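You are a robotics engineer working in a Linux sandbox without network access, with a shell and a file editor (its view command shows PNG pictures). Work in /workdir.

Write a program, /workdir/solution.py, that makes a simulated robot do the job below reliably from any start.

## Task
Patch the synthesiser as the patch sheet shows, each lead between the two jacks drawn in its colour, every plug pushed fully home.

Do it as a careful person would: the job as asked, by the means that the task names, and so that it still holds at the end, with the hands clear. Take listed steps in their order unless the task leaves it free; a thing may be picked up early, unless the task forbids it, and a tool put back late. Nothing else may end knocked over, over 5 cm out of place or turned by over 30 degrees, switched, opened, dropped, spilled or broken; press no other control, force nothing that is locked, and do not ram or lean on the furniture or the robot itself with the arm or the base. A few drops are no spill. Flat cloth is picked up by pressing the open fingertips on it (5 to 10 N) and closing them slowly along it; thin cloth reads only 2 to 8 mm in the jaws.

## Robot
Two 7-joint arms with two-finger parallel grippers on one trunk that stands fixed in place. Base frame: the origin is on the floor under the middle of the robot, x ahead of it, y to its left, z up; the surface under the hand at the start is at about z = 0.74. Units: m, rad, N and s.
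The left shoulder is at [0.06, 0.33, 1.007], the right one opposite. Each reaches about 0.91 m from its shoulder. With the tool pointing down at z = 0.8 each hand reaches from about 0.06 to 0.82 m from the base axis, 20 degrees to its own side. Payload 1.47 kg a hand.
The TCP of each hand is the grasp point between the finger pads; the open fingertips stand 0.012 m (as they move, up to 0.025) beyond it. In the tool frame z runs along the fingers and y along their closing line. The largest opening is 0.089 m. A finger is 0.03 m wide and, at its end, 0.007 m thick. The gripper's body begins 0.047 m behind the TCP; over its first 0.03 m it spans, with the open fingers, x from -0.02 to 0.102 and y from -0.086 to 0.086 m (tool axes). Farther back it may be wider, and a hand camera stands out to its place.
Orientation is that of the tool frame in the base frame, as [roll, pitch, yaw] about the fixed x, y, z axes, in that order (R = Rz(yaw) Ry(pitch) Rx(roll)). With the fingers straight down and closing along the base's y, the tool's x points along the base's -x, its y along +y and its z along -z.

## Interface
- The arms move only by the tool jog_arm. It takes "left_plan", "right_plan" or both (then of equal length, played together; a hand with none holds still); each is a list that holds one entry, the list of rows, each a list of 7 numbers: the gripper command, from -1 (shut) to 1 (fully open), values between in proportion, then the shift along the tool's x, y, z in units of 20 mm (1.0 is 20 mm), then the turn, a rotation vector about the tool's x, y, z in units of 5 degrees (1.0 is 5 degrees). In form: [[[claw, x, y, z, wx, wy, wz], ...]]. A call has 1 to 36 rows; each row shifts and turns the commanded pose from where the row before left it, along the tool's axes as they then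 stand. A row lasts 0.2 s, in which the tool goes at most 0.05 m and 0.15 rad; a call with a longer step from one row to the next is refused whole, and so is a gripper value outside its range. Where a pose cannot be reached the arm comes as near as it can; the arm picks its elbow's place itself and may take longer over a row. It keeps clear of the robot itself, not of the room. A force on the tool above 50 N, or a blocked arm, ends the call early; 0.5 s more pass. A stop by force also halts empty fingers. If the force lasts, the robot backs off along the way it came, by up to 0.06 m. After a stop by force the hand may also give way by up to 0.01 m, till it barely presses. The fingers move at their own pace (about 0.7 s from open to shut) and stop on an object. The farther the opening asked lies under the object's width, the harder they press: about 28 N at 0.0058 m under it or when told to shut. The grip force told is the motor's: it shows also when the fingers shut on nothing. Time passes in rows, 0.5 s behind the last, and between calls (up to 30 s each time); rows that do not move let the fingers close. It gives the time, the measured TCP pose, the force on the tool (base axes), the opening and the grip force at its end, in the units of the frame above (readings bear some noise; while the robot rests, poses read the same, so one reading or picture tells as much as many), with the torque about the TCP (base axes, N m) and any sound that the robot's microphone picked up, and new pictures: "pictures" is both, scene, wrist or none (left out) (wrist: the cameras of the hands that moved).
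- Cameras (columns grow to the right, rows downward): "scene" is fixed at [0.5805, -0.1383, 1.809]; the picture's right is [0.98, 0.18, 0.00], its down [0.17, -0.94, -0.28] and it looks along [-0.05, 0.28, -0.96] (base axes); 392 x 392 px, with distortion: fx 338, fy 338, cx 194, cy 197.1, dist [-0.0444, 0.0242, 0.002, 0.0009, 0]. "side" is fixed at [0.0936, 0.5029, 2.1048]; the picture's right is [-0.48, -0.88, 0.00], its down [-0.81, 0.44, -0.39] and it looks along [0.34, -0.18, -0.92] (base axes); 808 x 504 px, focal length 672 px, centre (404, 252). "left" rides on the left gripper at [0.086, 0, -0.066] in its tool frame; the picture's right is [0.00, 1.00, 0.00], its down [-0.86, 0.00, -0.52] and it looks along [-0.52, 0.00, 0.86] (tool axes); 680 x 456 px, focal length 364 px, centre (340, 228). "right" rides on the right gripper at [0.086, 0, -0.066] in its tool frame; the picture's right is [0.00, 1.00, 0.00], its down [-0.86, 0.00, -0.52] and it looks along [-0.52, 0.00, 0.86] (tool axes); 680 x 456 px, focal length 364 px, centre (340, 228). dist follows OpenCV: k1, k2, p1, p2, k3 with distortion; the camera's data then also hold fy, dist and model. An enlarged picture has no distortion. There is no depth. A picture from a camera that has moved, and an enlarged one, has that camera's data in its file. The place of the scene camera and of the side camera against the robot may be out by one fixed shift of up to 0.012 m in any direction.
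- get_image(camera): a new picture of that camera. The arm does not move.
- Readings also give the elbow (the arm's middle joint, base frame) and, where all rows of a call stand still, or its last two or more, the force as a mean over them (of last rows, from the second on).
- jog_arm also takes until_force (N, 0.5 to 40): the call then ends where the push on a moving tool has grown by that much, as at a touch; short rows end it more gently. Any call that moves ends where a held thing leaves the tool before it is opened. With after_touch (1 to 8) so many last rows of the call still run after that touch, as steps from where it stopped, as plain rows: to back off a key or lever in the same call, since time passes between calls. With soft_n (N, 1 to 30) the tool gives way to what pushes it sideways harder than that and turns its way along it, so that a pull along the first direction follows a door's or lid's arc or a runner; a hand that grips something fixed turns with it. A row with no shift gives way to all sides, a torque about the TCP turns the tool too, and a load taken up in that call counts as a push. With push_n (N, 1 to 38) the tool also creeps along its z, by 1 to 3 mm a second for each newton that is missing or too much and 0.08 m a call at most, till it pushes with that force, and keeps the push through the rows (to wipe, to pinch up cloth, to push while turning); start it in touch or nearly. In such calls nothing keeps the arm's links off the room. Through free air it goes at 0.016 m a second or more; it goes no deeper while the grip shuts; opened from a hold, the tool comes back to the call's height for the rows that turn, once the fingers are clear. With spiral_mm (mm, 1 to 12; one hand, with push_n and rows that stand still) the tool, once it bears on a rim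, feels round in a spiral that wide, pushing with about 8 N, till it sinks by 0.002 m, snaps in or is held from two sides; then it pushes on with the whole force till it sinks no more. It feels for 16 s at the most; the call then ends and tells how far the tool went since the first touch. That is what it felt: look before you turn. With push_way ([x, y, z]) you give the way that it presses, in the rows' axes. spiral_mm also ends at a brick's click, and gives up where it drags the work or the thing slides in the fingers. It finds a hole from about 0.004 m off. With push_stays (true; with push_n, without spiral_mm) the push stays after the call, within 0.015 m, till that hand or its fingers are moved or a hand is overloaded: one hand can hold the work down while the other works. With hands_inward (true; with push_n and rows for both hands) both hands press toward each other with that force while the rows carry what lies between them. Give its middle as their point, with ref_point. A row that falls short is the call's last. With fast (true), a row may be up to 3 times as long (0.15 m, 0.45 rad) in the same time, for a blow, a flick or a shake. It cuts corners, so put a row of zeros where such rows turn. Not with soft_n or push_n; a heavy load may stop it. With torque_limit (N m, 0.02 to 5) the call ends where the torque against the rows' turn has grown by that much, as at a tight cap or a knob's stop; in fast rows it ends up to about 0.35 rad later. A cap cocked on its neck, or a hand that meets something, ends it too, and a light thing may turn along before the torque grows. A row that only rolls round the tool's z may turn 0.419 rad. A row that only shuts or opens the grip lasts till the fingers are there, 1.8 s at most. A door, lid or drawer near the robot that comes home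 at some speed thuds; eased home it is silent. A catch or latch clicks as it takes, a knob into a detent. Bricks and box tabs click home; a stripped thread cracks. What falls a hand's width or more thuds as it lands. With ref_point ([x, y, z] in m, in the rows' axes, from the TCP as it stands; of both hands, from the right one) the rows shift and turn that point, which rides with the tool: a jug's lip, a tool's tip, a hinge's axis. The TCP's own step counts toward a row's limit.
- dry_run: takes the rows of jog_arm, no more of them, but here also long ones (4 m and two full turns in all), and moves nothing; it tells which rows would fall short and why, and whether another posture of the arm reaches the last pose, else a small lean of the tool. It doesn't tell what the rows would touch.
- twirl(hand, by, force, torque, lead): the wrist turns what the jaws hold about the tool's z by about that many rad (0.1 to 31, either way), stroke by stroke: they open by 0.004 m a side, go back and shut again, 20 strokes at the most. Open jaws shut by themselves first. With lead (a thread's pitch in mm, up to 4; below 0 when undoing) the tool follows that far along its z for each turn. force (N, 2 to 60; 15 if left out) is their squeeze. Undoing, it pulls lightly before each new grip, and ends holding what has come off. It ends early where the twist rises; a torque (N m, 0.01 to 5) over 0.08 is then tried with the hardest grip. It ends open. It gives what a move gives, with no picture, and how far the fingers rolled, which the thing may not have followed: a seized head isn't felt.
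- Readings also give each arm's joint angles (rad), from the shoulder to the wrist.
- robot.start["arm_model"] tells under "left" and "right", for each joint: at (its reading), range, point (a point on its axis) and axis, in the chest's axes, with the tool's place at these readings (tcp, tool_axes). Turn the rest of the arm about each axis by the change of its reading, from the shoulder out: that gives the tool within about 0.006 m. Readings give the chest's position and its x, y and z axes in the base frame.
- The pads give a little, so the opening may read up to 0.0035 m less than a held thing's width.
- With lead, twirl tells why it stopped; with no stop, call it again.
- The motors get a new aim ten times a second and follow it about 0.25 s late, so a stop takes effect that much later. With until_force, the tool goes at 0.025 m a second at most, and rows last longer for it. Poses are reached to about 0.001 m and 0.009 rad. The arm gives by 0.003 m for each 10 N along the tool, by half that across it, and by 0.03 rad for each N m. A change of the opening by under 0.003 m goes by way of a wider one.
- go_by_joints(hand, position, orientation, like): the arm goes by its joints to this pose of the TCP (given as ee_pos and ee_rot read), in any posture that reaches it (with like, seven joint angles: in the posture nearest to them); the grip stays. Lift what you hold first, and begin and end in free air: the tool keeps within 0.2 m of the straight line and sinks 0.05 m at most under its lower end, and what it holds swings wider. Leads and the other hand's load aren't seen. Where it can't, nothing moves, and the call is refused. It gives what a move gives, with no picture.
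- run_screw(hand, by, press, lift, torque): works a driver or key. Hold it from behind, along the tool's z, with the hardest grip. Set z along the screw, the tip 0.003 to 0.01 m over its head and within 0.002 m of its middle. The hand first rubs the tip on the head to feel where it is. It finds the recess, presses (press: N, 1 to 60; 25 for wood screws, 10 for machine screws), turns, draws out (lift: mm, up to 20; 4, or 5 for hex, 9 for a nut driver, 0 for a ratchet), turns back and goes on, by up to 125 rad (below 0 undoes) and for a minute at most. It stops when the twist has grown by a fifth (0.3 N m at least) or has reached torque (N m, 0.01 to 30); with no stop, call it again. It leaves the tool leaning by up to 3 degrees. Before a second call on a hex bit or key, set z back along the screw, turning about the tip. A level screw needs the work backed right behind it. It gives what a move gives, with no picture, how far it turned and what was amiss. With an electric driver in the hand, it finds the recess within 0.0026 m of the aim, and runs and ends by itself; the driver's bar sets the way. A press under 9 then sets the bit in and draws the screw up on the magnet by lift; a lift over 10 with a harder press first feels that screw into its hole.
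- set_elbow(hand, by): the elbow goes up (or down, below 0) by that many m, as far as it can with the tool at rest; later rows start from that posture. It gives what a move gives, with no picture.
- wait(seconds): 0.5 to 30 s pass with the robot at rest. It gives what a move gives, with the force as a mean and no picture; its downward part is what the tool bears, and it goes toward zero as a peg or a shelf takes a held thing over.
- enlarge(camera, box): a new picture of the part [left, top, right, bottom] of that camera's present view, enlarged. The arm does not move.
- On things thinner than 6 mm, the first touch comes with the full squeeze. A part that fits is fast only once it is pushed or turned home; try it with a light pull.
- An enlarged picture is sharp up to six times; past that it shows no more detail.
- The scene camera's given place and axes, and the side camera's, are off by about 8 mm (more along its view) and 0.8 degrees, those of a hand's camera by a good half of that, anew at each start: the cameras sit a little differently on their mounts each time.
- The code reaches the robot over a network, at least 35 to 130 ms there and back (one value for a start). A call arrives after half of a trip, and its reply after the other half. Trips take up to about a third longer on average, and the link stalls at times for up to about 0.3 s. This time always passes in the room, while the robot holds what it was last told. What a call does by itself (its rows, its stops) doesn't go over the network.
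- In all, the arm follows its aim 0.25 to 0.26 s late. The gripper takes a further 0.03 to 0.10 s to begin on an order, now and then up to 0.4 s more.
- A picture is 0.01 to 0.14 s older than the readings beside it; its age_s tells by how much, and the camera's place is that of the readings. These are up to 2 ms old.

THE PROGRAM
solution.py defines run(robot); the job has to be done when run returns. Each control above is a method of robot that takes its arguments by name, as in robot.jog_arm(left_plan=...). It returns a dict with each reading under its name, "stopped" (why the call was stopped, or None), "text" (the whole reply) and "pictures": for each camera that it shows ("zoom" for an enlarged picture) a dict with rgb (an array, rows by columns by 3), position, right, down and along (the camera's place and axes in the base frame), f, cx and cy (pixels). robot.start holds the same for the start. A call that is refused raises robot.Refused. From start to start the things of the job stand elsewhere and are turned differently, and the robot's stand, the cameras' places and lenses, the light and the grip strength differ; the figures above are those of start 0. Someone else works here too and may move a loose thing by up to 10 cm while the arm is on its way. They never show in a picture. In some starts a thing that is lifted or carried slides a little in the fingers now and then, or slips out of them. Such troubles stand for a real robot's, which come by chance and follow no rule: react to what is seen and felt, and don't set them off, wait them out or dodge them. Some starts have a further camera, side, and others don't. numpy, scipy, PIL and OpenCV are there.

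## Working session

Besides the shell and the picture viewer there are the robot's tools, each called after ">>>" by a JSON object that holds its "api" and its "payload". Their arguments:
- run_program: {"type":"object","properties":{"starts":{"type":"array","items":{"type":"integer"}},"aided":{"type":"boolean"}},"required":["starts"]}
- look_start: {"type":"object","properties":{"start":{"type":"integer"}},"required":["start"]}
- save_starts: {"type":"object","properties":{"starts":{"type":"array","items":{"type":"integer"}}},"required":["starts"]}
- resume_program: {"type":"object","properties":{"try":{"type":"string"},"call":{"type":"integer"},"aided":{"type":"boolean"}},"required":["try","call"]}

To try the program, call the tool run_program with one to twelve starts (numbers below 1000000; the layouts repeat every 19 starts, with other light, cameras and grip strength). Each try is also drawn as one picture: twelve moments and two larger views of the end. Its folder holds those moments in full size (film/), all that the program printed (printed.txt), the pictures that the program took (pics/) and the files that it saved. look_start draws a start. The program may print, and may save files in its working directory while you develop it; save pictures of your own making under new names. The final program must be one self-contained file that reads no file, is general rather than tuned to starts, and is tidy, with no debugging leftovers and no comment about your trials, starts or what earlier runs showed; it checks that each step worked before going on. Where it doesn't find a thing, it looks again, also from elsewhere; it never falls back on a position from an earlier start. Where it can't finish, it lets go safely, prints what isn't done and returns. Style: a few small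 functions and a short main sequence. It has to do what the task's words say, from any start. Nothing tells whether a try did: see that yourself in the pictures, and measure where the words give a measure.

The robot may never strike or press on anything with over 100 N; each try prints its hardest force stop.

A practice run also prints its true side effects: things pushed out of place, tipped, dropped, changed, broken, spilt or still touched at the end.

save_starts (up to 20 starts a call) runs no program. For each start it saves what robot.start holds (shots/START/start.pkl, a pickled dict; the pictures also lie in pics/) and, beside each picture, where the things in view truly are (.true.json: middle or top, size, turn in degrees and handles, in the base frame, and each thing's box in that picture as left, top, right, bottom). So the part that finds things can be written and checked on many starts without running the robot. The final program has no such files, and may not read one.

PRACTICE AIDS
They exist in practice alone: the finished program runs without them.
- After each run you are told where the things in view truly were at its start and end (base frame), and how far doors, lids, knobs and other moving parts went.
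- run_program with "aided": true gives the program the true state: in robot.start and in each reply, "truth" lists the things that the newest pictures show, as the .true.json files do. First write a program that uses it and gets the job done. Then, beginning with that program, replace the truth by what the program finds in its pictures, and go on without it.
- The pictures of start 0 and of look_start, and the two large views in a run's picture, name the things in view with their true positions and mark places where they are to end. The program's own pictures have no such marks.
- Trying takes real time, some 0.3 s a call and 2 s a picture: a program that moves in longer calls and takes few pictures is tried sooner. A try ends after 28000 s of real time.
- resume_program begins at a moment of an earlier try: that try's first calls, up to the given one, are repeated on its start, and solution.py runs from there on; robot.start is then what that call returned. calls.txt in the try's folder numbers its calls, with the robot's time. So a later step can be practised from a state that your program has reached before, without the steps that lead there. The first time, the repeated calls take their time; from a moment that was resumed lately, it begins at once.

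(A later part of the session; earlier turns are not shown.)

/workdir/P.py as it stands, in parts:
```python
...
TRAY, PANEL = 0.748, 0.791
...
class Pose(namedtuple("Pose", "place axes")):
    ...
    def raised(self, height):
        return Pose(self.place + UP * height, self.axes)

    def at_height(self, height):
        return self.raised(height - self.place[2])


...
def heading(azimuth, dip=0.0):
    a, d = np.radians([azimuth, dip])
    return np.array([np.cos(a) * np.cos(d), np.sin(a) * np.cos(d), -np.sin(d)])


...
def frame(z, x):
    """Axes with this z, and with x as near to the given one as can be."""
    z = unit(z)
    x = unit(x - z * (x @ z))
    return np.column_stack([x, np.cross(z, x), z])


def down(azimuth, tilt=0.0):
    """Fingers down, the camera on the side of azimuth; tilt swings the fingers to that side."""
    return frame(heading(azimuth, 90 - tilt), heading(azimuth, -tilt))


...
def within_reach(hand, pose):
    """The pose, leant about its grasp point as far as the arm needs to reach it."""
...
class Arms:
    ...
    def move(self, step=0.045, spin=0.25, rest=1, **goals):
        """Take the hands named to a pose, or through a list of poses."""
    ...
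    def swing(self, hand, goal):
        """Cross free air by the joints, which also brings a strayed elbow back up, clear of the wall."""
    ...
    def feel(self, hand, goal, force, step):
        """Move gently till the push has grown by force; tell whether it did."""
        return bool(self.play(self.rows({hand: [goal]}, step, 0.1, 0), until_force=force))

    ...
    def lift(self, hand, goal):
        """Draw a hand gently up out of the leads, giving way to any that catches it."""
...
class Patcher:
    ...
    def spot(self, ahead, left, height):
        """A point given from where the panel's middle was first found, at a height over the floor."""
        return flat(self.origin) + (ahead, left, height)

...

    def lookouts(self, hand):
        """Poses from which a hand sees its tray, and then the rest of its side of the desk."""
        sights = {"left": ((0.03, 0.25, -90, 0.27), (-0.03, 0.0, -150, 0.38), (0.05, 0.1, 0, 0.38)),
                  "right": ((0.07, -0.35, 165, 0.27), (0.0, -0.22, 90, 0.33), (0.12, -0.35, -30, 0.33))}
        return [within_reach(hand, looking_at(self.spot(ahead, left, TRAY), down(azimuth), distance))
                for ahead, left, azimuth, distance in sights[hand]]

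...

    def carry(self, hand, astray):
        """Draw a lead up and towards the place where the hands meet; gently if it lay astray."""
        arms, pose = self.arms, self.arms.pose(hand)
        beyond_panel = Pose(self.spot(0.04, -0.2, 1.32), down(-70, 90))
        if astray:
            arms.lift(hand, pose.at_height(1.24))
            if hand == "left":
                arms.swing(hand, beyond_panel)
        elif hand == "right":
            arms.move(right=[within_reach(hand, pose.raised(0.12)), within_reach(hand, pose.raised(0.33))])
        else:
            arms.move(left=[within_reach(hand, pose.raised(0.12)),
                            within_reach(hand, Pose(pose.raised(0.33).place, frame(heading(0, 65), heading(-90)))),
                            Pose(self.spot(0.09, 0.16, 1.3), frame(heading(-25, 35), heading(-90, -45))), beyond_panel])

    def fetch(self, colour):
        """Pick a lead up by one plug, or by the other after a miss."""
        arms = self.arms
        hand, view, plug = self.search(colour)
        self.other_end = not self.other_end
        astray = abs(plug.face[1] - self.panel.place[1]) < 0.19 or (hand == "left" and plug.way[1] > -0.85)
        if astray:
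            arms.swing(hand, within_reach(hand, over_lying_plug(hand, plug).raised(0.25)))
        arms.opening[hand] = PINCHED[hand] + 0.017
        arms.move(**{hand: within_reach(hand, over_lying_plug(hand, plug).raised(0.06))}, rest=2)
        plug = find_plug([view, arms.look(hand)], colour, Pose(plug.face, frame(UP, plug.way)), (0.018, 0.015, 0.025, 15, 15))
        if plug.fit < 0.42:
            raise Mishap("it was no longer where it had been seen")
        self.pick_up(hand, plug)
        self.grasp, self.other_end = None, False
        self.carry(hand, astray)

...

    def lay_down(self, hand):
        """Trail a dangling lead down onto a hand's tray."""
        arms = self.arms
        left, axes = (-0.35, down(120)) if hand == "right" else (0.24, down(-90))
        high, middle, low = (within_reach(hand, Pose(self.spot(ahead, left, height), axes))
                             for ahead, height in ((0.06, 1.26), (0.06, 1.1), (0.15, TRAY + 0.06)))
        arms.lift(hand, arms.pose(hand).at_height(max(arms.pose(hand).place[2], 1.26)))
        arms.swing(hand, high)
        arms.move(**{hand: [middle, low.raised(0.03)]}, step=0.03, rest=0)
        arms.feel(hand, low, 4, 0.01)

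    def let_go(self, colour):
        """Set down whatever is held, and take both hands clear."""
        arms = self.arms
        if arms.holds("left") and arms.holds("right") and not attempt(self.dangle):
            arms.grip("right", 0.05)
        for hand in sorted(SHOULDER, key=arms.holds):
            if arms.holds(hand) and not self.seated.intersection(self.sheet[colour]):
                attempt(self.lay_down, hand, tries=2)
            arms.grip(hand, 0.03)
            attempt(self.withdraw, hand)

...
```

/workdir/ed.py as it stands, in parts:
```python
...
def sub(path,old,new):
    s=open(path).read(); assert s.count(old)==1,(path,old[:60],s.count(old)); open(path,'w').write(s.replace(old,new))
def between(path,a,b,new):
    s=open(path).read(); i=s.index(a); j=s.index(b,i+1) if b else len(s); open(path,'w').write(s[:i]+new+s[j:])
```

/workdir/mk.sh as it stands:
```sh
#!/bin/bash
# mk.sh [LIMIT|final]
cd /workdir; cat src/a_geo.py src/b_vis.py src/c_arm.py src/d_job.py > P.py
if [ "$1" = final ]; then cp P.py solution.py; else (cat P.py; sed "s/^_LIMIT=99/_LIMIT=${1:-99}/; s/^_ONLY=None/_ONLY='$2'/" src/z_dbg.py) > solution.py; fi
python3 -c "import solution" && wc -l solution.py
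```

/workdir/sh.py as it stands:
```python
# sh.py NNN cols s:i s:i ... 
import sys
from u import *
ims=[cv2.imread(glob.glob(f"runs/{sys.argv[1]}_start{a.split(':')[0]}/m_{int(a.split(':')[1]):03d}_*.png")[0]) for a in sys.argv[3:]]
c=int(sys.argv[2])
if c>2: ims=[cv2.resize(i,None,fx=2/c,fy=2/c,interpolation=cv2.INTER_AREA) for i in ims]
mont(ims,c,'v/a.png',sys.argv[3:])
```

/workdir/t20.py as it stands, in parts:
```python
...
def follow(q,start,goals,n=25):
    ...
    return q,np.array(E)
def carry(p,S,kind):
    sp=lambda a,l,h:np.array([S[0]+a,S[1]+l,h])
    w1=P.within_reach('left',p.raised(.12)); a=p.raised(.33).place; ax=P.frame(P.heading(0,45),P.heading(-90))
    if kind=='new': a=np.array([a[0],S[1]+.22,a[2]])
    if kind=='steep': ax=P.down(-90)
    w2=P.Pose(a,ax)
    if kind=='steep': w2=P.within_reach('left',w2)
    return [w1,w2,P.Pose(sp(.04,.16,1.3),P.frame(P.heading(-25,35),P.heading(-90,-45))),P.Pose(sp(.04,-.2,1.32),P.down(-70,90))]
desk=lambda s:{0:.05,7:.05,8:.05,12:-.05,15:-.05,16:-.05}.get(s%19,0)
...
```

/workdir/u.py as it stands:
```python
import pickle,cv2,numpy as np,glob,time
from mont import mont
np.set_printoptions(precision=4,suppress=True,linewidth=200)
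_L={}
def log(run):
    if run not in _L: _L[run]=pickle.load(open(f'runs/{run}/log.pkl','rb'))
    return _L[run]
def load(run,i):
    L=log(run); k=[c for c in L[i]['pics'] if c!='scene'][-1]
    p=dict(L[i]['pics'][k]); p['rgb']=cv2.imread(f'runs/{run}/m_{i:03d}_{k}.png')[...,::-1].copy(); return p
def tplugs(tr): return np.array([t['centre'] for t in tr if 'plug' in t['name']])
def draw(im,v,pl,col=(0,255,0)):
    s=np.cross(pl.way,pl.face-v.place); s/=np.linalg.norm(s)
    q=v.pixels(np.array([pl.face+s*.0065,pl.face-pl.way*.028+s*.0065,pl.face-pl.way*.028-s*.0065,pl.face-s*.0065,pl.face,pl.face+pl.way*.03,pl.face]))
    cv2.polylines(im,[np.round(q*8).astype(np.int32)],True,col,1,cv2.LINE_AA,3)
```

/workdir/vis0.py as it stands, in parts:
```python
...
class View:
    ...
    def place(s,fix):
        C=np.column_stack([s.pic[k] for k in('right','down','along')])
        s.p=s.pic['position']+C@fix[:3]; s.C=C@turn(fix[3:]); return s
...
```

>>> {"api": "run_program", "payload": {"starts": [15,12,16,7], "aided": true}}

```text
start 15: the program ran to its end; ended at 466 s after 238 calls; force stops 0; side effects: none; picture: runs/029_start15/film.png
truly, at the start (base frame, m): synthesiser cable middle [0.718, -0.2, 0.751]; synthesiser cable plug middle [0.617, -0.183, 0.754], turned -90.0 degrees; synthesiser cable plug middle [0.617, -0.217, 0.754], turned -90.0 degrees; synthesiser cable middle [0.58, 0.444, 0.751]; synthesiser cable plug middle [0.557, 0.345, 0.754], turned -4.0 degrees; synthesiser cable plug middle [0.591, 0.343, 0.754], turned -4.0 degrees; synthesiser cable middle [0.718, -0.338, 0.751]; synthesiser cable plug middle [0.617, -0.321, 0.754], turned -90.0 degrees; synthesiser cable plug middle [0.617, -0.355, 0.754],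 turned -90.0 degrees; synthesiser cable middle [0.443, 0.453, 0.751]; synthesiser cable plug middle [0.419, 0.354, 0.754], turned -4.0 degrees; synthesiser cable plug middle [0.453, 0.352, 0.754], turned -4.0 degrees; synthesiser cable middle [0.649, 0.439, 0.751]; synthesiser cable plug middle [0.626, 0.34, 0.754], turned -4.0 degrees; synthesiser cable plug middle [0.659, 0.338, 0.754], turned -4.0 degrees; synthesiser cable middle [0.718, -0.269, 0.751]
truly, at the end (base frame, m): synthesiser cable middle [0.718, -0.2, 0.751]; synthesiser cable plug middle [0.617, -0.183, 0.754], turned -90.0 degrees; synthesiser cable plug middle [0.617, -0.217, 0.754], turned -90.0 degrees; synthesiser cable middle [0.581, 0.444, 0.751]; synthesiser cable plug middle [0.547, 0.346, 0.754], turned -10.0 degrees; synthesiser cable plug middle [0.596, 0.342, 0.754], turned -4.0 degrees; synthesiser cable middle [0.718, -0.338, 0.751]; synthesiser cable plug middle [0.617, -0.321, 0.754], turned -90.0 degrees; synthesiser cable plug middle [0.617, -0.355, 0.754], turned -90.0 degrees; synthesiser cable middle [0.538, 0.138, 0.833]; synthesiser cable plug middle [0.468, 0.165, 0.795], turned 117.0 degrees; synthesiser cable plug middle [0.556, 0.075, 0.795], turned 28.0 degrees; synthesiser cable middle [0.532, 0.077, 0.888]; synthesiser cable plug middle [0.474, 0.115, 0.795], turned -60.0 degrees; synthesiser cable plug middle [0.562, 0.025, 0.795], turned -118.0 degrees; synthesiser cable middle [0.718, -0.269, 0.751]
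scenario lay_yellow,blue
solution.py:749: UserWarning: Gimbal lock detected. Setting third angle to zero since it is not possible to uniquely determine all angles.
  self.carry(hand, astray)
All leads are patched.
leads 2.0 mishaps 4

start 12: the program ran to its end; ended at 398 s after 205 calls; force stops 0; side effects: none; picture: runs/029_start12/film.png
truly, at the start (base frame, m): synthesiser cable middle [0.768, -0.201, 0.751]; synthesiser cable plug middle [0.667, -0.184, 0.754], turned -90.0 degrees; synthesiser cable plug middle [0.667, -0.217, 0.754], turned -90.0 degrees; synthesiser cable middle [0.642, 0.446, 0.751]; synthesiser cable plug middle [0.627, 0.346, 0.754], turned 1.0 degrees; synthesiser cable plug middle [0.661, 0.346, 0.754], turned 1.0 degrees; synthesiser cable middle [0.768, -0.339, 0.751]; synthesiser cable plug middle [0.667, -0.322, 0.754], turned -90.0 degrees; synthesiser cable plug middle [0.667, -0.355, 0.754], turned -90.0 degrees; synthesiser cable middle [0.504, 0.444, 0.751]; synthesiser cable plug middle [0.489, 0.343, 0.754], turned 1.0 degrees; synthesiser cable plug middle [0.523, 0.344, 0.754], turned 1.0 degrees; synthesiser cable middle [0.711, 0.447, 0.751]; synthesiser cable plug middle [0.696, 0.347, 0.754], turned 1.0 degrees; synthesiser cable plug middle [0.73, 0.347, 0.754], turned 1.0 degrees; synthesiser cable middle [0.768, -0.27, 0.751]
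truly, at the end (base frame, m): synthesiser cable middle [0.768, -0.201, 0.751]; synthesiser cable plug middle [0.667, -0.184, 0.754], turned -90.0 degrees; synthesiser cable plug middle [0.667, -0.217, 0.754], turned -90.0 degrees; synthesiser cable middle [0.556, 0.166, 0.889]; synthesiser cable plug middle [0.516, 0.211, 0.795], turned -60.0 degrees; synthesiser cable plug middle [0.561, 0.114, 0.795], turned -123.0 degrees; synthesiser cable middle [0.768, -0.339, 0.751]; synthesiser cable plug middle [0.667, -0.322, 0.754], turned -90.0 degrees; synthesiser cable plug middle [0.667, -0.355, 0.754], turned -90.0 degrees; synthesiser cable middle [0.504, 0.444, 0.751]; synthesiser cable plug middle [0.489, 0.343, 0.755], turned 1.0 degrees; synthesiser cable plug middle [0.523, 0.344, 0.754], turned 1.0 degrees; synthesiser cable middle [0.574, 0.063, 0.83]; synthesiser cable plug middle [0.523, 0.111, 0.795], turned 97.0 degrees; synthesiser cable plug middle [0.605, 0.016, 0.795], turned 85.0 degrees; synthesiser cable middle [0.768, -0.27, 0.751]
scenario lay_blue,purple
solution.py:749: UserWarning: Gimbal lock detected. Setting third angle to zero since it is not possible to uniquely determine all angles.
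  self.carry(hand, astray)
All leads are patched.
leads 2.0 mishaps 3

start 16: the program ran to its end; ended at 697 s after 355 calls; force stops 0; side effects: none; picture: runs/029_start16/film.png
truly, at the start (base frame, m): synthesiser cable middle [0.818, -0.201, 0.751]; synthesiser cable plug middle [0.717, -0.184, 0.754], turned -90.0 degrees; synthesiser cable plug middle [0.717, -0.217, 0.754], turned -90.0 degrees; synthesiser cable middle [0.704, 0.453, 0.751]; synthesiser cable plug middle [0.69, 0.352, 0.754], turned 2.0 degrees; synthesiser cable plug middle [0.724, 0.353, 0.754], turned 2.0 degrees; synthesiser cable middle [0.818, -0.339, 0.751]; synthesiser cable plug middle [0.717, -0.322, 0.754], turned -90.0 degrees; synthesiser cable plug middle [0.717, -0.355, 0.754], turned -90.0 degrees; synthesiser cable middle [0.566, 0.449, 0.751]; synthesiser cable plug middle [0.552, 0.348, 0.754], turned 2.0 degrees; synthesiser cable plug middle [0.586, 0.349, 0.754], turned 2.0 degrees; synthesiser cable middle [0.773, 0.455, 0.751]; synthesiser cable plug middle [0.759, 0.354, 0.754], turned 2.0 degrees; synthesiser cable plug middle [0.793, 0.355, 0.754], turned 2.0 degrees; synthesiser cable middle [0.818, -0.27, 0.751]
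truly, at the end (base frame, m): synthesiser cable middle [0.818, -0.201, 0.751]; synthesiser cable plug middle [0.717, -0.184, 0.754], turned -90.0 degrees; synthesiser cable plug middle [0.717, -0.217, 0.754], turned -90.0 degrees; synthesiser cable middle [0.723, 0.441, 0.751]; synthesiser cable plug middle [0.671, 0.35, 0.755], turned -15.0 degrees; synthesiser cable plug middle [0.747, 0.335, 0.754], turned 3.0 degrees; synthesiser cable middle [0.82, -0.341, 0.751]; synthesiser cable plug middle [0.721, -0.315, 0.755], turned -93.0 degrees; synthesiser cable plug middle [0.718, -0.355, 0.755], turned -90.0 degrees; synthesiser cable middle [0.647, 0.139, 0.879]; synthesiser cable plug middle [0.58, 0.171, 0.795], turned -144.0 degrees; synthesiser cable plug middle [0.664, 0.077, 0.795], turned -66.0 degrees; synthesiser cable middle [0.657, 0.091, 0.832]; synthesiser cable plug middle [0.668, 0.027, 0.795], turned -129.0 degrees; synthesiser cable plug middle [0.584, 0.121, 0.795], turned -41.0 degrees; synthesiser cable middle [0.816, -0.266, 0.751]
scenario lay_yellow,blue
solution.py:749: UserWarning: Gimbal lock detected. Setting third angle to zero since it is not possible to uniquely determine all angles.
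  self.carry(hand, astray)
The yellow lead is put aside: a hand fell short of its goal; fake miss; it was no longer where it had been seen; its plug was not gripped.
All leads are patched.
leads 2.0 mishaps 11

start 7: the program ran to its end; ended at 323 s after 174 calls; force stops 0; side effects: none; picture: runs/029_start7/film.png
truly, at the start (base frame, m): synthesiser cable middle [0.718, -0.1, 0.751]; synthesiser cable plug middle [0.617, -0.083, 0.754], turned -90.0 degrees; synthesiser cable plug middle [0.617, -0.117, 0.754], turned -90.0 degrees; synthesiser cable middle [0.644, 0.553, 0.751]; synthesiser cable plug middle [0.626, 0.452, 0.754], turned -1.0 degrees; synthesiser cable plug middle [0.66, 0.452, 0.754], turned -1.0 degrees; synthesiser cable middle [0.718, -0.238, 0.751]; synthesiser cable plug middle [0.617, -0.221, 0.754], turned -90.0 degrees; synthesiser cable plug middle [0.617, -0.255, 0.754], turned -90.0 degrees; synthesiser cable middle [0.506, 0.554, 0.751]; synthesiser cable plug middle [0.488, 0.454, 0.754], turned -1.0 degrees; synthesiser cable plug middle [0.522, 0.454, 0.754], turned -1.0 degrees; synthesiser cable middle [0.713, 0.552, 0.751]; synthesiser cable plug middle [0.695, 0.451, 0.754], turned -1.0 degrees; synthesiser cable plug middle [0.729, 0.451, 0.754], turned -1.0 degrees; synthesiser cable middle [0.718, -0.169, 0.751]
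truly, at the end (base frame, m): synthesiser cable middle [0.552, 0.282, 0.892]; synthesiser cable plug middle [0.567, 0.26, 0.795], turned -47.0 degrees; synthesiser cable plug middle [0.529, 0.31, 0.795], turned -89.0 degrees; synthesiser cable middle [0.644, 0.553, 0.751]; synthesiser cable plug middle [0.626, 0.452, 0.754], turned -1.0 degrees; synthesiser cable plug middle [0.66, 0.452, 0.754], turned -1.0 degrees; synthesiser cable middle [0.717, -0.237, 0.751]; synthesiser cable plug middle [0.617, -0.216, 0.755], turned -93.0 degrees; synthesiser cable plug middle [0.617, -0.255, 0.755], turned -90.0 degrees; synthesiser cable middle [0.506, 0.554, 0.751]; synthesiser cable plug middle [0.488, 0.454, 0.754], turned -1.0 degrees; synthesiser cable plug middle [0.522, 0.454, 0.754], turned -1.0 degrees; synthesiser cable middle [0.713, 0.552, 0.751]; synthesiser cable plug middle [0.695, 0.451, 0.754], turned -1.0 degrees; synthesiser cable plug middle [0.729, 0.451, 0.754], turned -1.0 degrees; synthesiser cable middle [0.534, 0.136, 0.895]
scenario dropR
All leads are patched.
leads 2.0 mishaps 6
```

```bash
cd /workdir && python3 sm.py 029; python3 lg.py 029_start16 107 330 -q | grep -v "lying_plug\|withdraw\|look_from" | grep -B3 "MISHAP" | cut -c1-220 | head -50
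```

```text
== 029_start7 S=(0.53,0.19) n=257 t=322 real=6min elbow 0.287@2 scenario dropR / All leads are patched. / leads 2.0 mishaps 6
   54 white INJECT: drop R
   55 white grip: heard: thud, thud
   65 white take: the left hand missed a barrel
   96 white take: the left hand missed a barrel
   109 white catch: its loose plug was not seen
   113 white catch: its loose plug was not seen
   123 white catch.pinch_shaft: the right hand missed a plug's shaft
== 029_start12 S=(0.56,0.09) n=290 t=397 real=7min elbow 0.301@124 d angle to zero since it is not possible to uniquely determine all angles. /   self.carry(hand, astray) / All leads are patched. / leads 2.0 mishaps 3
   77 blue catch: fake miss
   85 blue catch: fake miss
   93 blue catch: fake miss
   127 blue fetch.carry.swing ERR go_by_joints Refused('it found no way there; nothing moved')
== 029_start15 S=(0.51,0.10) n=338 t=466 real=8min elbow 0.318@157 d angle to zero since it is not possible to uniquely determine all angles. /   self.carry(hand, astray) / All leads are patched. / leads 2.0 mishaps 4
   77 yellow catch: fake miss
   85 yellow catch: fake miss
   93 yellow catch: fake miss
   135 yellow fetch.pick_up: its plug was not gripped
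   159 yellow fetch.carry.swing ERR go_by_joints Refused('it found no way there; nothing moved')
== 029_start16 S=(0.62,0.10) n=517 t=697 real=11min elbow 0.273@155  fell short of its goal; fake miss; it was no longer where it had been seen; its plug was not gripped. / All leads are patched. / leads 2.0 mishaps 11
   77 yellow catch: fake miss
   85 yellow catch: fake miss
   93 yellow catch: fake miss
   136 yellow fetch.pick_up: its plug was not gripped
   160 yellow fetch.carry.swing ERR go_by_joints Refused('it found no way there; nothing moved')
   175 yellow take.move: left hand out of reach, approached as far as the arm can: row 2 (row 2: the arm is stretched; short by 0.007 m
   176 yellow take.move: left hand out of reach, approached as far as the arm can: row 1 (row 1: the arm is stretched; short by 0.011 m
   177 yellow take.move: a hand fell short of its goal
   183 yellow take.move: left hand out of reach, approached as far as the arm can: row 2 (row 2: the arm is stretched; short by 0.005 m
   184 yellow take.move: left hand out of reach, approached as far as the arm can: row 1 (row 1: the arm is stretched; short by 0.013 m
   185 yellow take.move: a hand fell short of its goal
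   191 yellow take.move: left hand out of reach, approached as far as the arm can: row 2 (row 2: the arm is stretched; short by 0.007 m
   192 yellow take.move: left hand out of reach, approached as far as the arm can: row 1 (row 1: the arm is stretched; short by 0.013 m
   193 yellow take.move: a hand fell short of its goal
133 pick_up.pinch.grip t=152 r2 L(0.715,0.379,0.785) w16.9 q(0.1,1.3,-0.1,1.0,-2.2)
134 fetch.pick_up.move t=153 r1 L(0.714,0.381,0.779) w16.9 F(-1,1,3) q(0.1,1.3,-0.1,1.0,-2.2)
135 fetch.pick_up.grip t=154 r2 L(0.715,0.379,0.778) w52.8 q(0.1,1.3,-0.1,1.0,-2.2)
136 fetch.pick_up MISHAP ('itsplugwasnotgripped',)
--
174 take PLUG yellow fit 0.86 (0.678,-0.172,1.163) way (0.74,0.62,-0.27) truth-est (0.9,0.7,-1.1)
175 take.move t=225 r2 L(0.636,-0.180,1.224) w39.7 q(-0.1,0.5,-1.0,1.2,1.2)
176 take.move t=226 r2 L(0.635,-0.180,1.224) w39.7 q(-0.1,0.3,-1.0,1.3,1.1)
177 take.move MISHAP ('ahandfellshortofitsgoal',)
--
182 take PLUG yellow fit 0.84 (0.678,-0.172,1.159) way (0.73,0.62,-0.27) truth-est (-0.7,-0.4,0.2)
183 take.move t=231 r1 L(0.638,-0.179,1.220) w39.7 q(-0.1,0.5,-1.0,1.2,1.2)
184 take.move t=232 r1 L(0.638,-0.179,1.220) w39.7 q(-0.1,0.3,-1.0,1.3,1.1)
185 take.move MISHAP ('ahandfellshortofitsgoal',)
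--
190 take PLUG yellow fit 0.85 (0.678,-0.173,1.161) way (0.73,0.62,-0.27) truth-est (0.6,0.7,-0.9)
191 take.move t=238 r2 L(0.637,-0.180,1.223) w39.7 q(-0.1,0.5,-1.0,1.2,1.2)
192 take.move t=239 r1 L(0.636,-0.180,1.222) w39.7 q(-0.1,0.3,-1.0,1.3,1.1)
193 take.move MISHAP ('ahandfellshortofitsgoal',)
--
202 let_go.grip t=259 r2 R(0.768,-0.251,0.809) w29.9 q(0.1,0.9,-0.1,1.2,-2.0)
225 fetch.move t=295 r3 R(0.805,-0.340,0.824) w22.7 q(-0.4,0.9,0.4,1.0,1.5)
227 fetch PLUG yellow fit 0.36 (0.812,-0.320,0.746) way (0.19,-0.97,0.13)
228 fetch MISHAP ('itwasnolongerwhereithadbeenseen',)
```

```bash
cd /workdir && python3 lg.py 029_start7 56 135 | grep -v "lying_plug\|withdraw\|look_from" | cut -c1-170; python3 sh.py 029 3 7:59 7:90 7:107 7:111 7:115 7:118
```

```text
56 grip t=58 r1 R(0.636,-0.098,1.153) w0.1
57 take.swing t=61 r1 L(0.550,-0.087,1.254) w29.4
58 take.move t=62 r1 L(0.563,-0.086,1.233) w39.6
60 take PLUG white fit 0.44 (0.603,-0.070,1.164) way (0.94,0.04,-0.34)
61 take.move t=64 r1 L(0.572,-0.071,1.176) w39.6
62 take.pinch.grip t=65 r1 L(0.572,-0.071,1.176) w0.0
63 take.pinch.grip t=66 r1 L(0.572,-0.071,1.176) w40.0
64 take.move t=67 r1 L(0.565,-0.086,1.232) w40.0
65 take MISHAP ('thelefthandmissedabarrel',)
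79 fetch.move t=84 r2 R(0.591,-0.087,0.847) w22.6
81 fetch PLUG white fit 0.63 (0.574,-0.085,0.756) way (0.97,-0.07,0.23) truth-est (0.2,-0.5,-0.5)
82 fetch.pick_up.feel t=87 r2 R(0.594,-0.087,0.793) w22.6
83 fetch.pick_up.feel t=89 r3 R(0.595,-0.086,0.773) w22.6 TOUCH
84 fetch.pick_up.move t=90 r3 R(0.595,-0.086,0.774) w22.6
85 pick_up.pinch.grip t=91 r1 R(0.595,-0.086,0.774) w6.3
86 fetch.carry.move t=93 r4 R(0.594,-0.087,1.105) w6.3
87 present.move t=96 r3 R(0.637,-0.101,1.152) w6.3
88 take.swing t=98 r3 L(0.552,-0.090,1.253) w40.0
89 take.move t=99 r1 L(0.566,-0.089,1.232) w40.0
91 take PLUG white fit 0.73 (0.607,-0.091,1.163) way (0.94,0.07,-0.35) truth-est (0.3,0.2,0.2)
92 take.move t=102 r3 L(0.576,-0.092,1.184) w40.0 F(3,1,8)
93 take.pinch.grip t=103 r2 L(0.574,-0.093,1.186) w0.1 F(2,-0,11)
94 take.pinch.grip t=105 r2 L(0.575,-0.093,1.192) w39.7 F(4,-2,7)
95 take.move t=106 r1 L(0.566,-0.089,1.212) w40.0
96 take MISHAP ('thelefthandmissedabarrel',)
97 present.move t=106 r1 R(0.635,-0.099,1.152) w6.3
98 take.swing t=107 r1 L(0.548,-0.086,1.253) w40.0
99 take.move t=108 r1 L(0.563,-0.086,1.230) w40.0
101 take PLUG white fit 0.76 (0.610,-0.076,1.160) way (0.92,-0.21,-0.34) truth-est (0.2,1.0,0.2)
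102 take.move t=111 r3 L(0.578,-0.069,1.173) w40.0
103 take.pinch.grip t=112 r2 L(0.578,-0.069,1.173) w13.0
104 take.grip t=113 r2 R(0.635,-0.099,1.152) w34.5
105 take.move t=114 r1 R(0.634,-0.154,1.154) w34.5
106 catch.move t=116 r3 L(0.582,-0.086,1.234) w13.0 R(0.544,-0.173,0.934) w70.2
108 catch PLUG white fit 0.21 (0.581,-0.115,0.947) way (0.40,0.39,-0.83)
109 catch MISHAP ('itslooseplugwasnotseen',)
110 catch.move t=117 r2 L(0.581,-0.087,1.236) w13.0 R(0.543,-0.177,0.934) w70.2
112 catch PLUG white fit 0.19 (0.578,-0.123,0.947) way (0.36,0.35,-0.87)
113 catch MISHAP ('itslooseplugwasnotseen',)
114 catch.move t=119 r2 L(0.583,-0.085,1.237) w13.0 R(0.541,-0.176,0.935) w70.2
116 catch PLUG white fit 0.72 (0.544,-0.121,0.958) way (0.06,-0.04,-1.00) truth-est (-10.0,21.2,-7.9)
117 catch.move t=120 r2 R(0.544,-0.172,0.935) w70.2
119 catch PLUG white fit 0.48 (0.527,-0.091,0.946) way (0.03,-0.11,-0.99)
120 catch.pinch_shaft.move t=122 r3 R(0.528,-0.105,0.924) w70.2
121 pinch_shaft.pinch.grip t=123 r2 R(0.528,-0.104,0.924) w0.0
122 pinch_shaft.pinch.grip t=124 r2 R(0.528,-0.104,0.924) w70.0
123 catch.pinch_shaft MISHAP ("therighthandmissedaplug'sshaft",)
124 catch.move t=126 r2 L(0.582,-0.086,1.236) w13.0 R(0.540,-0.175,0.936) w70.0
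126 catch PLUG white fit 0.79 (0.537,-0.122,0.954) way (0.04,-0.04,-1.00) truth-est (-3.8,8.9,-3.7)
127 catch.move t=127 r2 R(0.539,-0.173,0.931) w70.0
129 catch PLUG white fit 0.79 (0.537,-0.104,0.951) way (0.03,-0.00,-1.00) truth-est (0.4,-1.7,-2.0)
130 catch.pinch_shaft.move t=128 r2 R(0.538,-0.115,0.926) w70.0
131 pinch_shaft.pinch.grip t=130 r2 R(0.537,-0.114,0.927) w6.0
132 plug_first.move t=134 r6 L(0.529,0.311,1.026) w13.0 R(0.441,0.154,0.904) w6.0
133 insert note [([0.528,0.3103,0.7908]),[([-0.0006,0.,0.0353]),([0.0047,0.,1.]),1.0],[np.float64(120.280986791284)]]
```

```bash
cd /workdir && python3 - <<'EOF'
from ed import *
between(J,'    def carry','    def fetch','''    def carry(self, hand, astray):
        """Draw a lead up, gently if it lay astray; the left hand also takes it across the panel."""
        arms, pose = self.arms, self.arms.pose(hand)
        across = [Pose(self.spot(0.09, 0.16, 1.3), frame(heading(-25, 35), heading(-90, -45))), Pose(self.spot(0.04, -0.2, 1.32), down(-70, 90))]
        if astray:
            arms.lift(hand, pose.at_height(1.24))
            if hand == "left":
                arms.swing(hand, self.over_tray(hand, 0.06, 1.26))
                arms.move(left=across)
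        elif hand == "right":
            arms.move(right=[within_reach(hand, pose.raised(0.12)), within_reach(hand, pose.raised(0.33))])
        else:
            clear = Pose(pose.raised(0.33).place, frame(heading(0, 65), heading(-90)))
            arms.move(left=[within_reach(hand, pose.raised(0.12)), within_reach(hand, clear)] + across)

''')
sub(J,'''    def lookouts(self, hand):''','''    def over_tray(self, hand, ahead, height):
        left, azimuth = (0.24, -90) if hand == "left" else (-0.35, 120)
        return within_reach(hand, Pose(self.spot(ahead, left, height), down(azimuth)))

    def lookouts(self, hand):''')
between(J,'    def lay_down','    def let_go','''    def lay_down(self, hand):
        """Trail a dangling lead down onto a hand's tray."""
        arms, low = self.arms, self.over_tray(hand, 0.15, TRAY + 0.06)
        arms.lift(hand, arms.pose(hand).at_height(max(arms.pose(hand).place[2], 1.26)))
        arms.swing(hand, self.over_tray(hand, 0.06, 1.26))
        arms.move(**{hand: [self.over_tray(hand, 0.06, 1.1), low.raised(0.03)]}, step=0.03, rest=0)
        arms.feel(hand, low, 4, 0.01)

''')
EOF
cat > t24.py <<'EOF'
from t20 import *
# elbow on the astray route: from the posture reached by lay_down.swing, through `across`
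for s in (15,12,16):
    L=log(f'029_start{s}'); S=[r for r in L if r['name']=='calibrate'][-1]['out'][0][0]
    sp=lambda a,l,h:np.array([S[0]+a,S[1]+l,h])
    r=[r for r in L if r['who'].endswith('lay_down.swing') and r.get('opts',{}).get('hand')=='left'][0]
    q,E=follow(r['left_joint angles'],pose(r),[P.Pose(sp(.09,.16,1.3),P.frame(P.heading(-25,35),P.heading(-90,-45))),P.Pose(sp(.04,-.2,1.32),P.down(-70,90))])
    print(s,(E[:,1].max()-desk(s)).round(3),q)
EOF
python3 t24.py; ./mk.sh final; cat src/b_vis.py
```

```text
15 0.383 [ 0.46  0.03  0.13  1.66  1.73  0.64 -1.77]
12 0.381 [ 0.33  0.19  0.25  1.48  1.65  0.65 -1.72]
16 0.387 [ 0.1   0.42  0.54  1.24  1.4   0.62 -1.62]
1066 solution.py

# Seeing

class View:
    """A hand camera's picture, corrected for the camera's mounting and colour cast."""

    def __init__(self, picture, mounting=np.zeros(6), cast=np.ones(3)):
        self.picture = picture
        self.rgb = (picture["rgb"] / cast).astype(np.float32)
        self.mount(mounting)

    def mount(self, mounting):
        axes = np.column_stack([self.picture[name] for name in ("right", "down", "along")])
        self.place, self.axes = self.picture["position"] + axes @ mounting[:3], axes @ turn(mounting[3:])
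        return self

    def pixels(self, points):
        local = (points - self.place) @ self.axes
        centre = self.picture["cx"], self.picture["cy"]
        return local[..., :2] / np.maximum(local[..., 2:], 1e-3) * self.picture["f"] + centre

    def sample(self, points):
        """The picture's colours at a two-dimensional array of points in space; black outside it."""
        return cv2.remap(self.rgb, self.pixels(points).astype(np.float32), None, cv2.INTER_LINEAR)


def patch(pose, half_x, half_y, pitch):
    """A raster of points in the x-y plane of a pose."""
    nx, ny = int(half_x / pitch), int(half_y / pitch)
    i, j = np.mgrid[-nx:nx + 1, -ny:ny + 1]
    return pose.place + (i[..., None] * pose.axes[:, 0] + j[..., None] * pose.axes[:, 1]) * pitch


def ring_mean(image, inner, outer):
    """Each pixel's mean over the ring between two radii, in pixels."""
    radius = np.hypot(*np.mgrid[-int(outer) - 1:int(outer) + 2, -int(outer) - 1:int(outer) + 2])
    kernel = np.clip(radius - inner + 0.5, 0, 1) * np.clip(outer - radius + 0.5, 0, 1)
    return cv2.filter2D(image, -1, (kernel / kernel.sum()).astype(np.float32))


def nut_marks(rgb):
    """Bright rings round dark holes, in a raster of one pixel to the millimetre."""
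    grey = np.log(rgb.mean(axis=2) + 15)
    hole, rim, panel = (ring_mean(grey, *radii) for radii in ((-1, 2.6), (4.4, 6), (7.8, 9)))
    return np.clip(np.minimum(rim - hole, 1.5 * (rim - panel) + 0.1), 0, 0.5)


def dot_marks(rgb):
    """Inked discs on paper, in a raster of one pixel to the millimetre."""
    ink = np.log(rgb.min(axis=2) + 15)
    lightest_within = cv2.dilate(ink, cv2.getStructuringElement(cv2.MORPH_ELLIPSE, (9, 9)))
    return np.clip(ring_mean(ink, 11, 13) - lightest_within, 0, 0.3) * (rgb.max(axis=2) > 0)


def grid_points(pose):
    return pose.place + GRID @ pose.axes.T


def find_grid(view, guess, reach, swing, marks):
    """Slide, turn and scale the jack grid in its plane; return its mean mark, pose and points."""
    points = patch(guess, reach + 0.09, reach + 0.17, 0.001)
    marked = cv2.GaussianBlur(cv2.dilate(marks(view.sample(points)), np.ones((3, 3))), (0, 0), 1.5)
    size, best = 2 * int(reach / 0.001) + 1, (-1,)
    corner = (np.array(marked.shape) - size) // 2
    for angle in np.radians(np.arange(-swing, swing + 1, 1.0)):
        for scale in np.arange(0.92, 1.09, 0.02):
            steps = np.round(GRID @ turn(UP * angle).T * scale / 0.001).astype(int)[:, :2] + corner
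            total = sum(marked[i:i + size, j:j + size] for i, j in steps) / len(GRID)
            if total.max() > best[0]:
                found = points[tuple((steps + np.unravel_index(total.argmax(), total.shape)).T)]
                best = total.max(), Pose(found.mean(axis=0), guess.axes @ turn(UP * angle)), found
    return best


def find_nut(view, near, reach):
    """The middle of the empty jack within reach of a point, or None."""
    points = patch(Pose(near, np.eye(3)), reach + 0.01, reach + 0.01, 0.00025)
    rgb = view.sample(points)
    grey = np.log(rgb.mean(axis=2) + 15)
    hole, rim, panel = (ring_mean(grey, *radii) for radii in ((-1, 13.6), (16.8, 24.8), (29.6, 36)))
    mark = (np.minimum(rim - hole, 0.15 + rim - panel) + 2 * rim - hole - panel)[40:-40, 40:-40]
    i, j = np.unravel_index(mark.argmax(), mark.shape)
    if mark[i, j] > 0.4 and 0 < min(i, j) and max(i, j) < len(mark) - 1 and rgb[i + 10:i + 70, j + 10:j + 70].any(axis=2).all():
        return points[i + 40, j + 40]
    return None


def calibrate(views, panel):
    """Fit the panel's pose and both cameras' mountings to the jacks seen in (hand, view) pairs."""
    def unpack(x):
        return Pose(x[:3], turn(UP * x[3])), {"left": x[4:10], "right": x[10:]}

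    def misfit(x):
        pose, mounting = unpack(x)
        errors = [view.mount(mounting[hand]).pixels(grid_points(pose)[list(nuts)]) - list(nuts.values())
                  for hand, view, nuts in seen if nuts]
        return np.concatenate([np.concatenate(errors).ravel(), x[4:] / np.tile([0.008] * 3 + [0.016] * 3, 2)])

    x = np.r_[panel.place, np.radians(azimuth_of(panel.axes[:, 0])), np.zeros(12)]
    for first in (True, False):
        panel, mounting = unpack(x)
        seen = []
        for hand, view in views:
            view.mount(mounting[hand])
            guesses = find_grid(view, panel, 0.03, 3, nut_marks)[2] if first else grid_points(panel)
            nuts = [find_nut(view, guess, 0.004) for guess in guesses]
            seen.append((hand, view, {k: view.pixels(nut) for k, nut in enumerate(nuts) if nut is not None}))
        if sum(len(nuts) >= 8 for _, _, nuts in seen) < len(views) - 1:
            raise Mishap("too few jacks were seen to calibrate the cameras")
        x = least_squares(misfit, x, loss="soft_l1", f_scale=0.5, x_scale=0.01).x
    return unpack(x)


def print_marks(view, panel, margin=0):
    """The panel's white lettering, lines and nuts, in a raster of one pixel to the millimetre."""
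    points = patch(panel.moved(x=0.03), 0.0955 + margin / 1000, 0.1505 + margin / 1000, 0.001)
    grey = np.log(view.sample(points).min(axis=2) + 25)
    marks = np.clip(cv2.morphologyEx(grey, cv2.MORPH_TOPHAT, np.ones((5, 5))), 0, 0.5)
    return cv2.GaussianBlur(marks, (0, 0), 0.7) - cv2.GaussianBlur(marks, (0, 0), 4)


def match_panel(view, panel, pattern):
    """Where the panel's printed pattern lies now, and how well it matches there, up to 1."""
    marks = print_marks(view, panel, 120)

    def cut_out(x, shape):
        """The marks about a middle shifted by x[:2] millimetres and turned by x[2] degrees."""
        axes = turn(UP * np.radians(x[2]))[:2, :2]
        corner = (np.array(marks.shape) - 1) / 2 + x[:2] - axes @ (np.array(shape) - 1) / 2
        return cv2.warpAffine(marks, np.column_stack([axes[::-1, ::-1], corner[::-1]]), shape[::-1], flags=cv2.WARP_INVERSE_MAP | cv2.INTER_CUBIC)

    def unlikeness(x):
        part = cut_out(x, pattern.shape)
        return -np.sum(part * pattern) / np.sqrt(np.sum(part ** 2) * np.sum(pattern[part != 0] ** 2) + 1e-9)

    def best_shift(angle):
        totals = cv2.matchTemplate(cut_out(np.array([0, 0, angle]), marks.shape), pattern, cv2.TM_CCORR)
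        shift = np.subtract(np.unravel_index(totals.argmax(), totals.shape), 120)
        return totals.max(), (*turn(UP * np.radians(angle))[:2, :2] @ shift, angle)

    near, far = (minimize(unlikeness, start, method="Nelder-Mead", options={"initial_simplex": start + np.eye(4, 3) / 2, "xatol": 0.05})
                 for start in ((0, 0, 0), max(map(best_shift, range(-20, 21)))[1]))
    fit = far if far.fun < 1.25 * near.fun else near
    middle = panel.moved(x=0.03 + fit.x[0] / 1000, y=fit.x[1] / 1000)
    return Pose(middle.place, panel.axes @ turn(UP * np.radians(fit.x[2]))).moved(x=-0.03), -fit.fun


def colour_cast(view, panel):
    """The tint that a camera gives to the neutral panel."""
    mean = view.sample(patch(panel, 0.038, 0.125, 0.001)).mean(axis=(0, 1))
    return mean / mean.mean()


def read_sheet(view, panel):
    """The two jacks (as indices of GRID) of each colour on the sheet behind the panel, or None."""
    guess = Pose(panel.place + (0.185, 0, 0.04), frame(heading(180, -15), UP))
    _, sheet, dots = find_grid(view, guess, 0.11, 6, dot_marks)
    jacks = {}
    for k, dot in enumerate(dots):
        around = view.sample(patch(Pose(dot, sheet.axes), 0.015, 0.015, 0.001))
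        paper = np.percentile(around, 85, axis=(0, 1))
        ink = np.median(around[10:-10, 10:-10], axis=(0, 1)) / np.maximum(paper, 1)
        colour = max(TONES, key=lambda name: unit(ink) @ unit(np.array(TONES[name])))
        if colour != "white" or ink.max() > 0.8:
            jacks.setdefault(colour, []).append(k)
    return jacks if jacks and all(len(pair) == 2 for pair in jacks.values()) else None


@lru_cache(maxsize=None)
def colour_table(colour):
    """How surely each colour, in steps of four, is that of such a lead: shaded, glossy or overexposed."""
    light, gloss = np.mgrid[15:320:3, 0:1:11j].reshape(2, -1, 1)
    gloss = gloss * light ** 2 / 900
    shades = np.hstack([np.minimum(light * TONES[colour] + gloss, 234), 0.25 * gloss])
    cells = np.moveaxis(np.mgrid[2:236:4, 2:236:4, 2:236:4], 0, -1)
    distance = cKDTree(shades).query(np.insert(cells, 3, 0, axis=-1), distance_upper_bound=30)[0]
    light = cells.max(axis=-1)
    lit = (light - 25) / 55 if colour == "white" else (np.ptp(cells, axis=-1) - 10) / (18 + 0.02 * light)
    return np.clip(2 - distance / (5 + 0.04 * light), 0, 1) * np.clip(lit, 0, 1)


def colour_match(rgb, colour):
    return colour_table(colour)[tuple(np.moveaxis(np.minimum(rgb, 234).astype(int) // 4, -1, 0))]


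def plug_scores(view, colour, faces, ways, gap, bare, strictness=0.5):
    """How well each supposed plug fits the picture in colour and outline, up to 1."""
    sight = unit(faces - view.place)
    side = unit(np.cross(ways, sight))
    basis = np.stack([ways, side, np.cross(ways, side), np.cross(sight, side)], axis=1) / 1000
    gap = max(gap, 800 * np.linalg.norm(faces[0] - view.place) / view.picture["f"])
    across, ahead = np.eye(4)[[1, 3]]

    def colours(rows):
        """Rows give millimetres along the plug, across it, round it towards the camera, and ahead in the picture."""
        return view.sample(faces[:, None] + np.array(rows) @ basis)

    def step(rows, offset):
        return np.linalg.norm(colours(rows + offset) - colours(rows - offset), axis=2)

    def edge(rows, normal, tangent):
        strength = np.maximum(step(rows, normal * gap) - step(rows, tangent * gap), 0)
        return (strength / (strength + 4 + 16 * min(TONES[colour]) ** 2)).mean(axis=1)

    def flanks(alongs, radii):
        return [edge([(along, sign * radius, 0, 0) for along, radius in np.broadcast(alongs, radii)], across, ahead) for sign in (1, -1)]

    def rim(along, offsets):
        return edge([(along, offset, np.sqrt(6.5 ** 2 - offset ** 2), 0) for offset in offsets], ahead, across)

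    match = colour_match(colours([(-along, offset, 5, 0) for along in (4, 14, 24) for offset in (-3, 3)] + [(-36, 0, 3, 0)]), colour).mean(axis=1)
    barrel = [*flanks(np.linspace(-2, -26, 5), 6.5), rim(0, (-4, -1.5, 1.5, 4))]
    tail = np.mean([*flanks((-34, -37, -39), (3.8, 3.3, 3)), *flanks((-45, -48), 2.1), rim(-28, (-5.5, 5.5))], axis=0)
    plain = 1 - edge([(-along, offset, 5, 0) for along in np.linspace(5, 23, 5) for offset in (-3, 3)], ahead, across)
    score = 0.14 * sum(barrel) + 0.2 * np.min(barrel, axis=0) + 0.38 * tail
    if bare:
        shaft = np.mean(flanks(np.linspace(8, 26, 4), 3.2), axis=0) + edge([(26.8, 0, 0, 3.2)], ahead, across) / 2
        score = 0.7 * score + 0.2 * (shaft - np.mean(flanks((35, 39, 43), 2.4), axis=0))
    return match ** strictness * plain * score


def sits_home(view, jack, colour):
    """Whether a plug of this colour stands on a jack, the foot of its barrel right on the nut."""
    facing = azimuth_of(view.place - jack)
    foot = [[jack + heading(facing + side) * BARREL_WIDTH / 2 + UP * height for side in (-35, 0, 35)] for height in (0.002, 0.004, 0.006)]
    faces = jack + np.mgrid[-1:2, -1:2, -1:4].reshape(3, -1).T / 1000
    return (colour_match(view.sample(np.array(foot)), colour).mean() > 0.52
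            and plug_scores(view, colour, faces, np.tile(-UP, (len(faces), 1)), 0.6, False).max() > 0.38)


def stands_out(view, colour, faces, ways):
    """A quick sieve: how far each supposed barrel has the colour and differs from both its sides."""
    middles = faces - ways * BARREL / 2
    side = unit(np.cross(ways, middles - view.place)) * 0.0105
    ahead, behind, left, right = (view.sample((middles + step).reshape(500, -1, 3)).reshape(-1, 3)
                                  for step in (ways * 0.008, ways * -0.008, side, -side))
    contrast = np.minimum(*(np.abs(beside - ahead).sum(axis=1) for beside in (left, right))) - np.abs(behind - ahead).sum(axis=1)
    return colour_match(ahead, colour) * np.tanh(2 * contrast / (ahead.sum(axis=1) + 10))


def find_plug(views, colour, guess, spread, apart_from=None, bare=True):
    """The plug of a colour that fits the views best.

    It is sought with its face near guess.place and its way near guess's x axis;
    spread bounds the shifts along x, y and z and the turns towards y and z.
    """
    def plugs(x):
        yaw, pitch = np.radians(x[:, 3:]).T
        local = np.column_stack([np.cos(yaw) * np.cos(pitch), np.sin(yaw) * np.cos(pitch), np.sin(pitch)])
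        return guess.place + x[:, :3] @ guess.axes.T, local @ guess.axes.T

    def ranked(x, rate, count):
        faces, ways = plugs(x)
        score = np.mean([rate(view, faces, ways) for view in views], axis=0)
        if apart_from is not None:
            offset, sight = faces - apart_from.face + (apart_from.way - ways) * BARREL / 2, apart_from.face - views[0].place
            offset -= sight * offset[:, 2:] / sight[2]
            score[np.linalg.norm(np.cross(offset, apart_from.way), axis=1) + np.abs(offset @ apart_from.way) / 4 < 0.011] = -1
        return x[np.argsort(-score)[:count]], score.max()

    random, spread = np.random.default_rng(0), np.array(spread, float)
    count, strictness = (300000, 1) if spread[1] > 0.06 else (30000, 0.5)
    x = random.uniform(-spread, spread, (count, 5))
    x, _ = ranked(x, lambda view, faces, ways: stands_out(view, colour, faces, ways), 4000)
    scatter = np.minimum(spread / 2, (0.004, 0.002, 0.004, 8, 8))
    for gap in np.geomspace(2.5, 0.3, 14):
        best, score = ranked(x, lambda view, faces, ways: plug_scores(view, colour, faces, ways, gap, bare, strictness), 100)
        young = np.repeat(best, 10, axis=0)
        young += random.normal(0, 0.4, (len(young), 1)) * (random.permutation(young) - young) * (gap < 1.5)
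        x = np.vstack([best, np.clip(young + random.normal(size=young.shape) * scatter, -spread, spread)])
        scatter *= 0.78
    return Plug(*(part[0] for part in plugs(best)), score)
```

```bash
cd /workdir && rm -rf src_v7 && cp -r src src_v7 && cp solution.py sol_v7.py && python3 -m pyflakes solution.py 2>&1 | head; df -h /workdir | tail -1
```

```text
python3.13: No module named pyflakes
/dev/vda        252G  5.7G   76G   8% /
```

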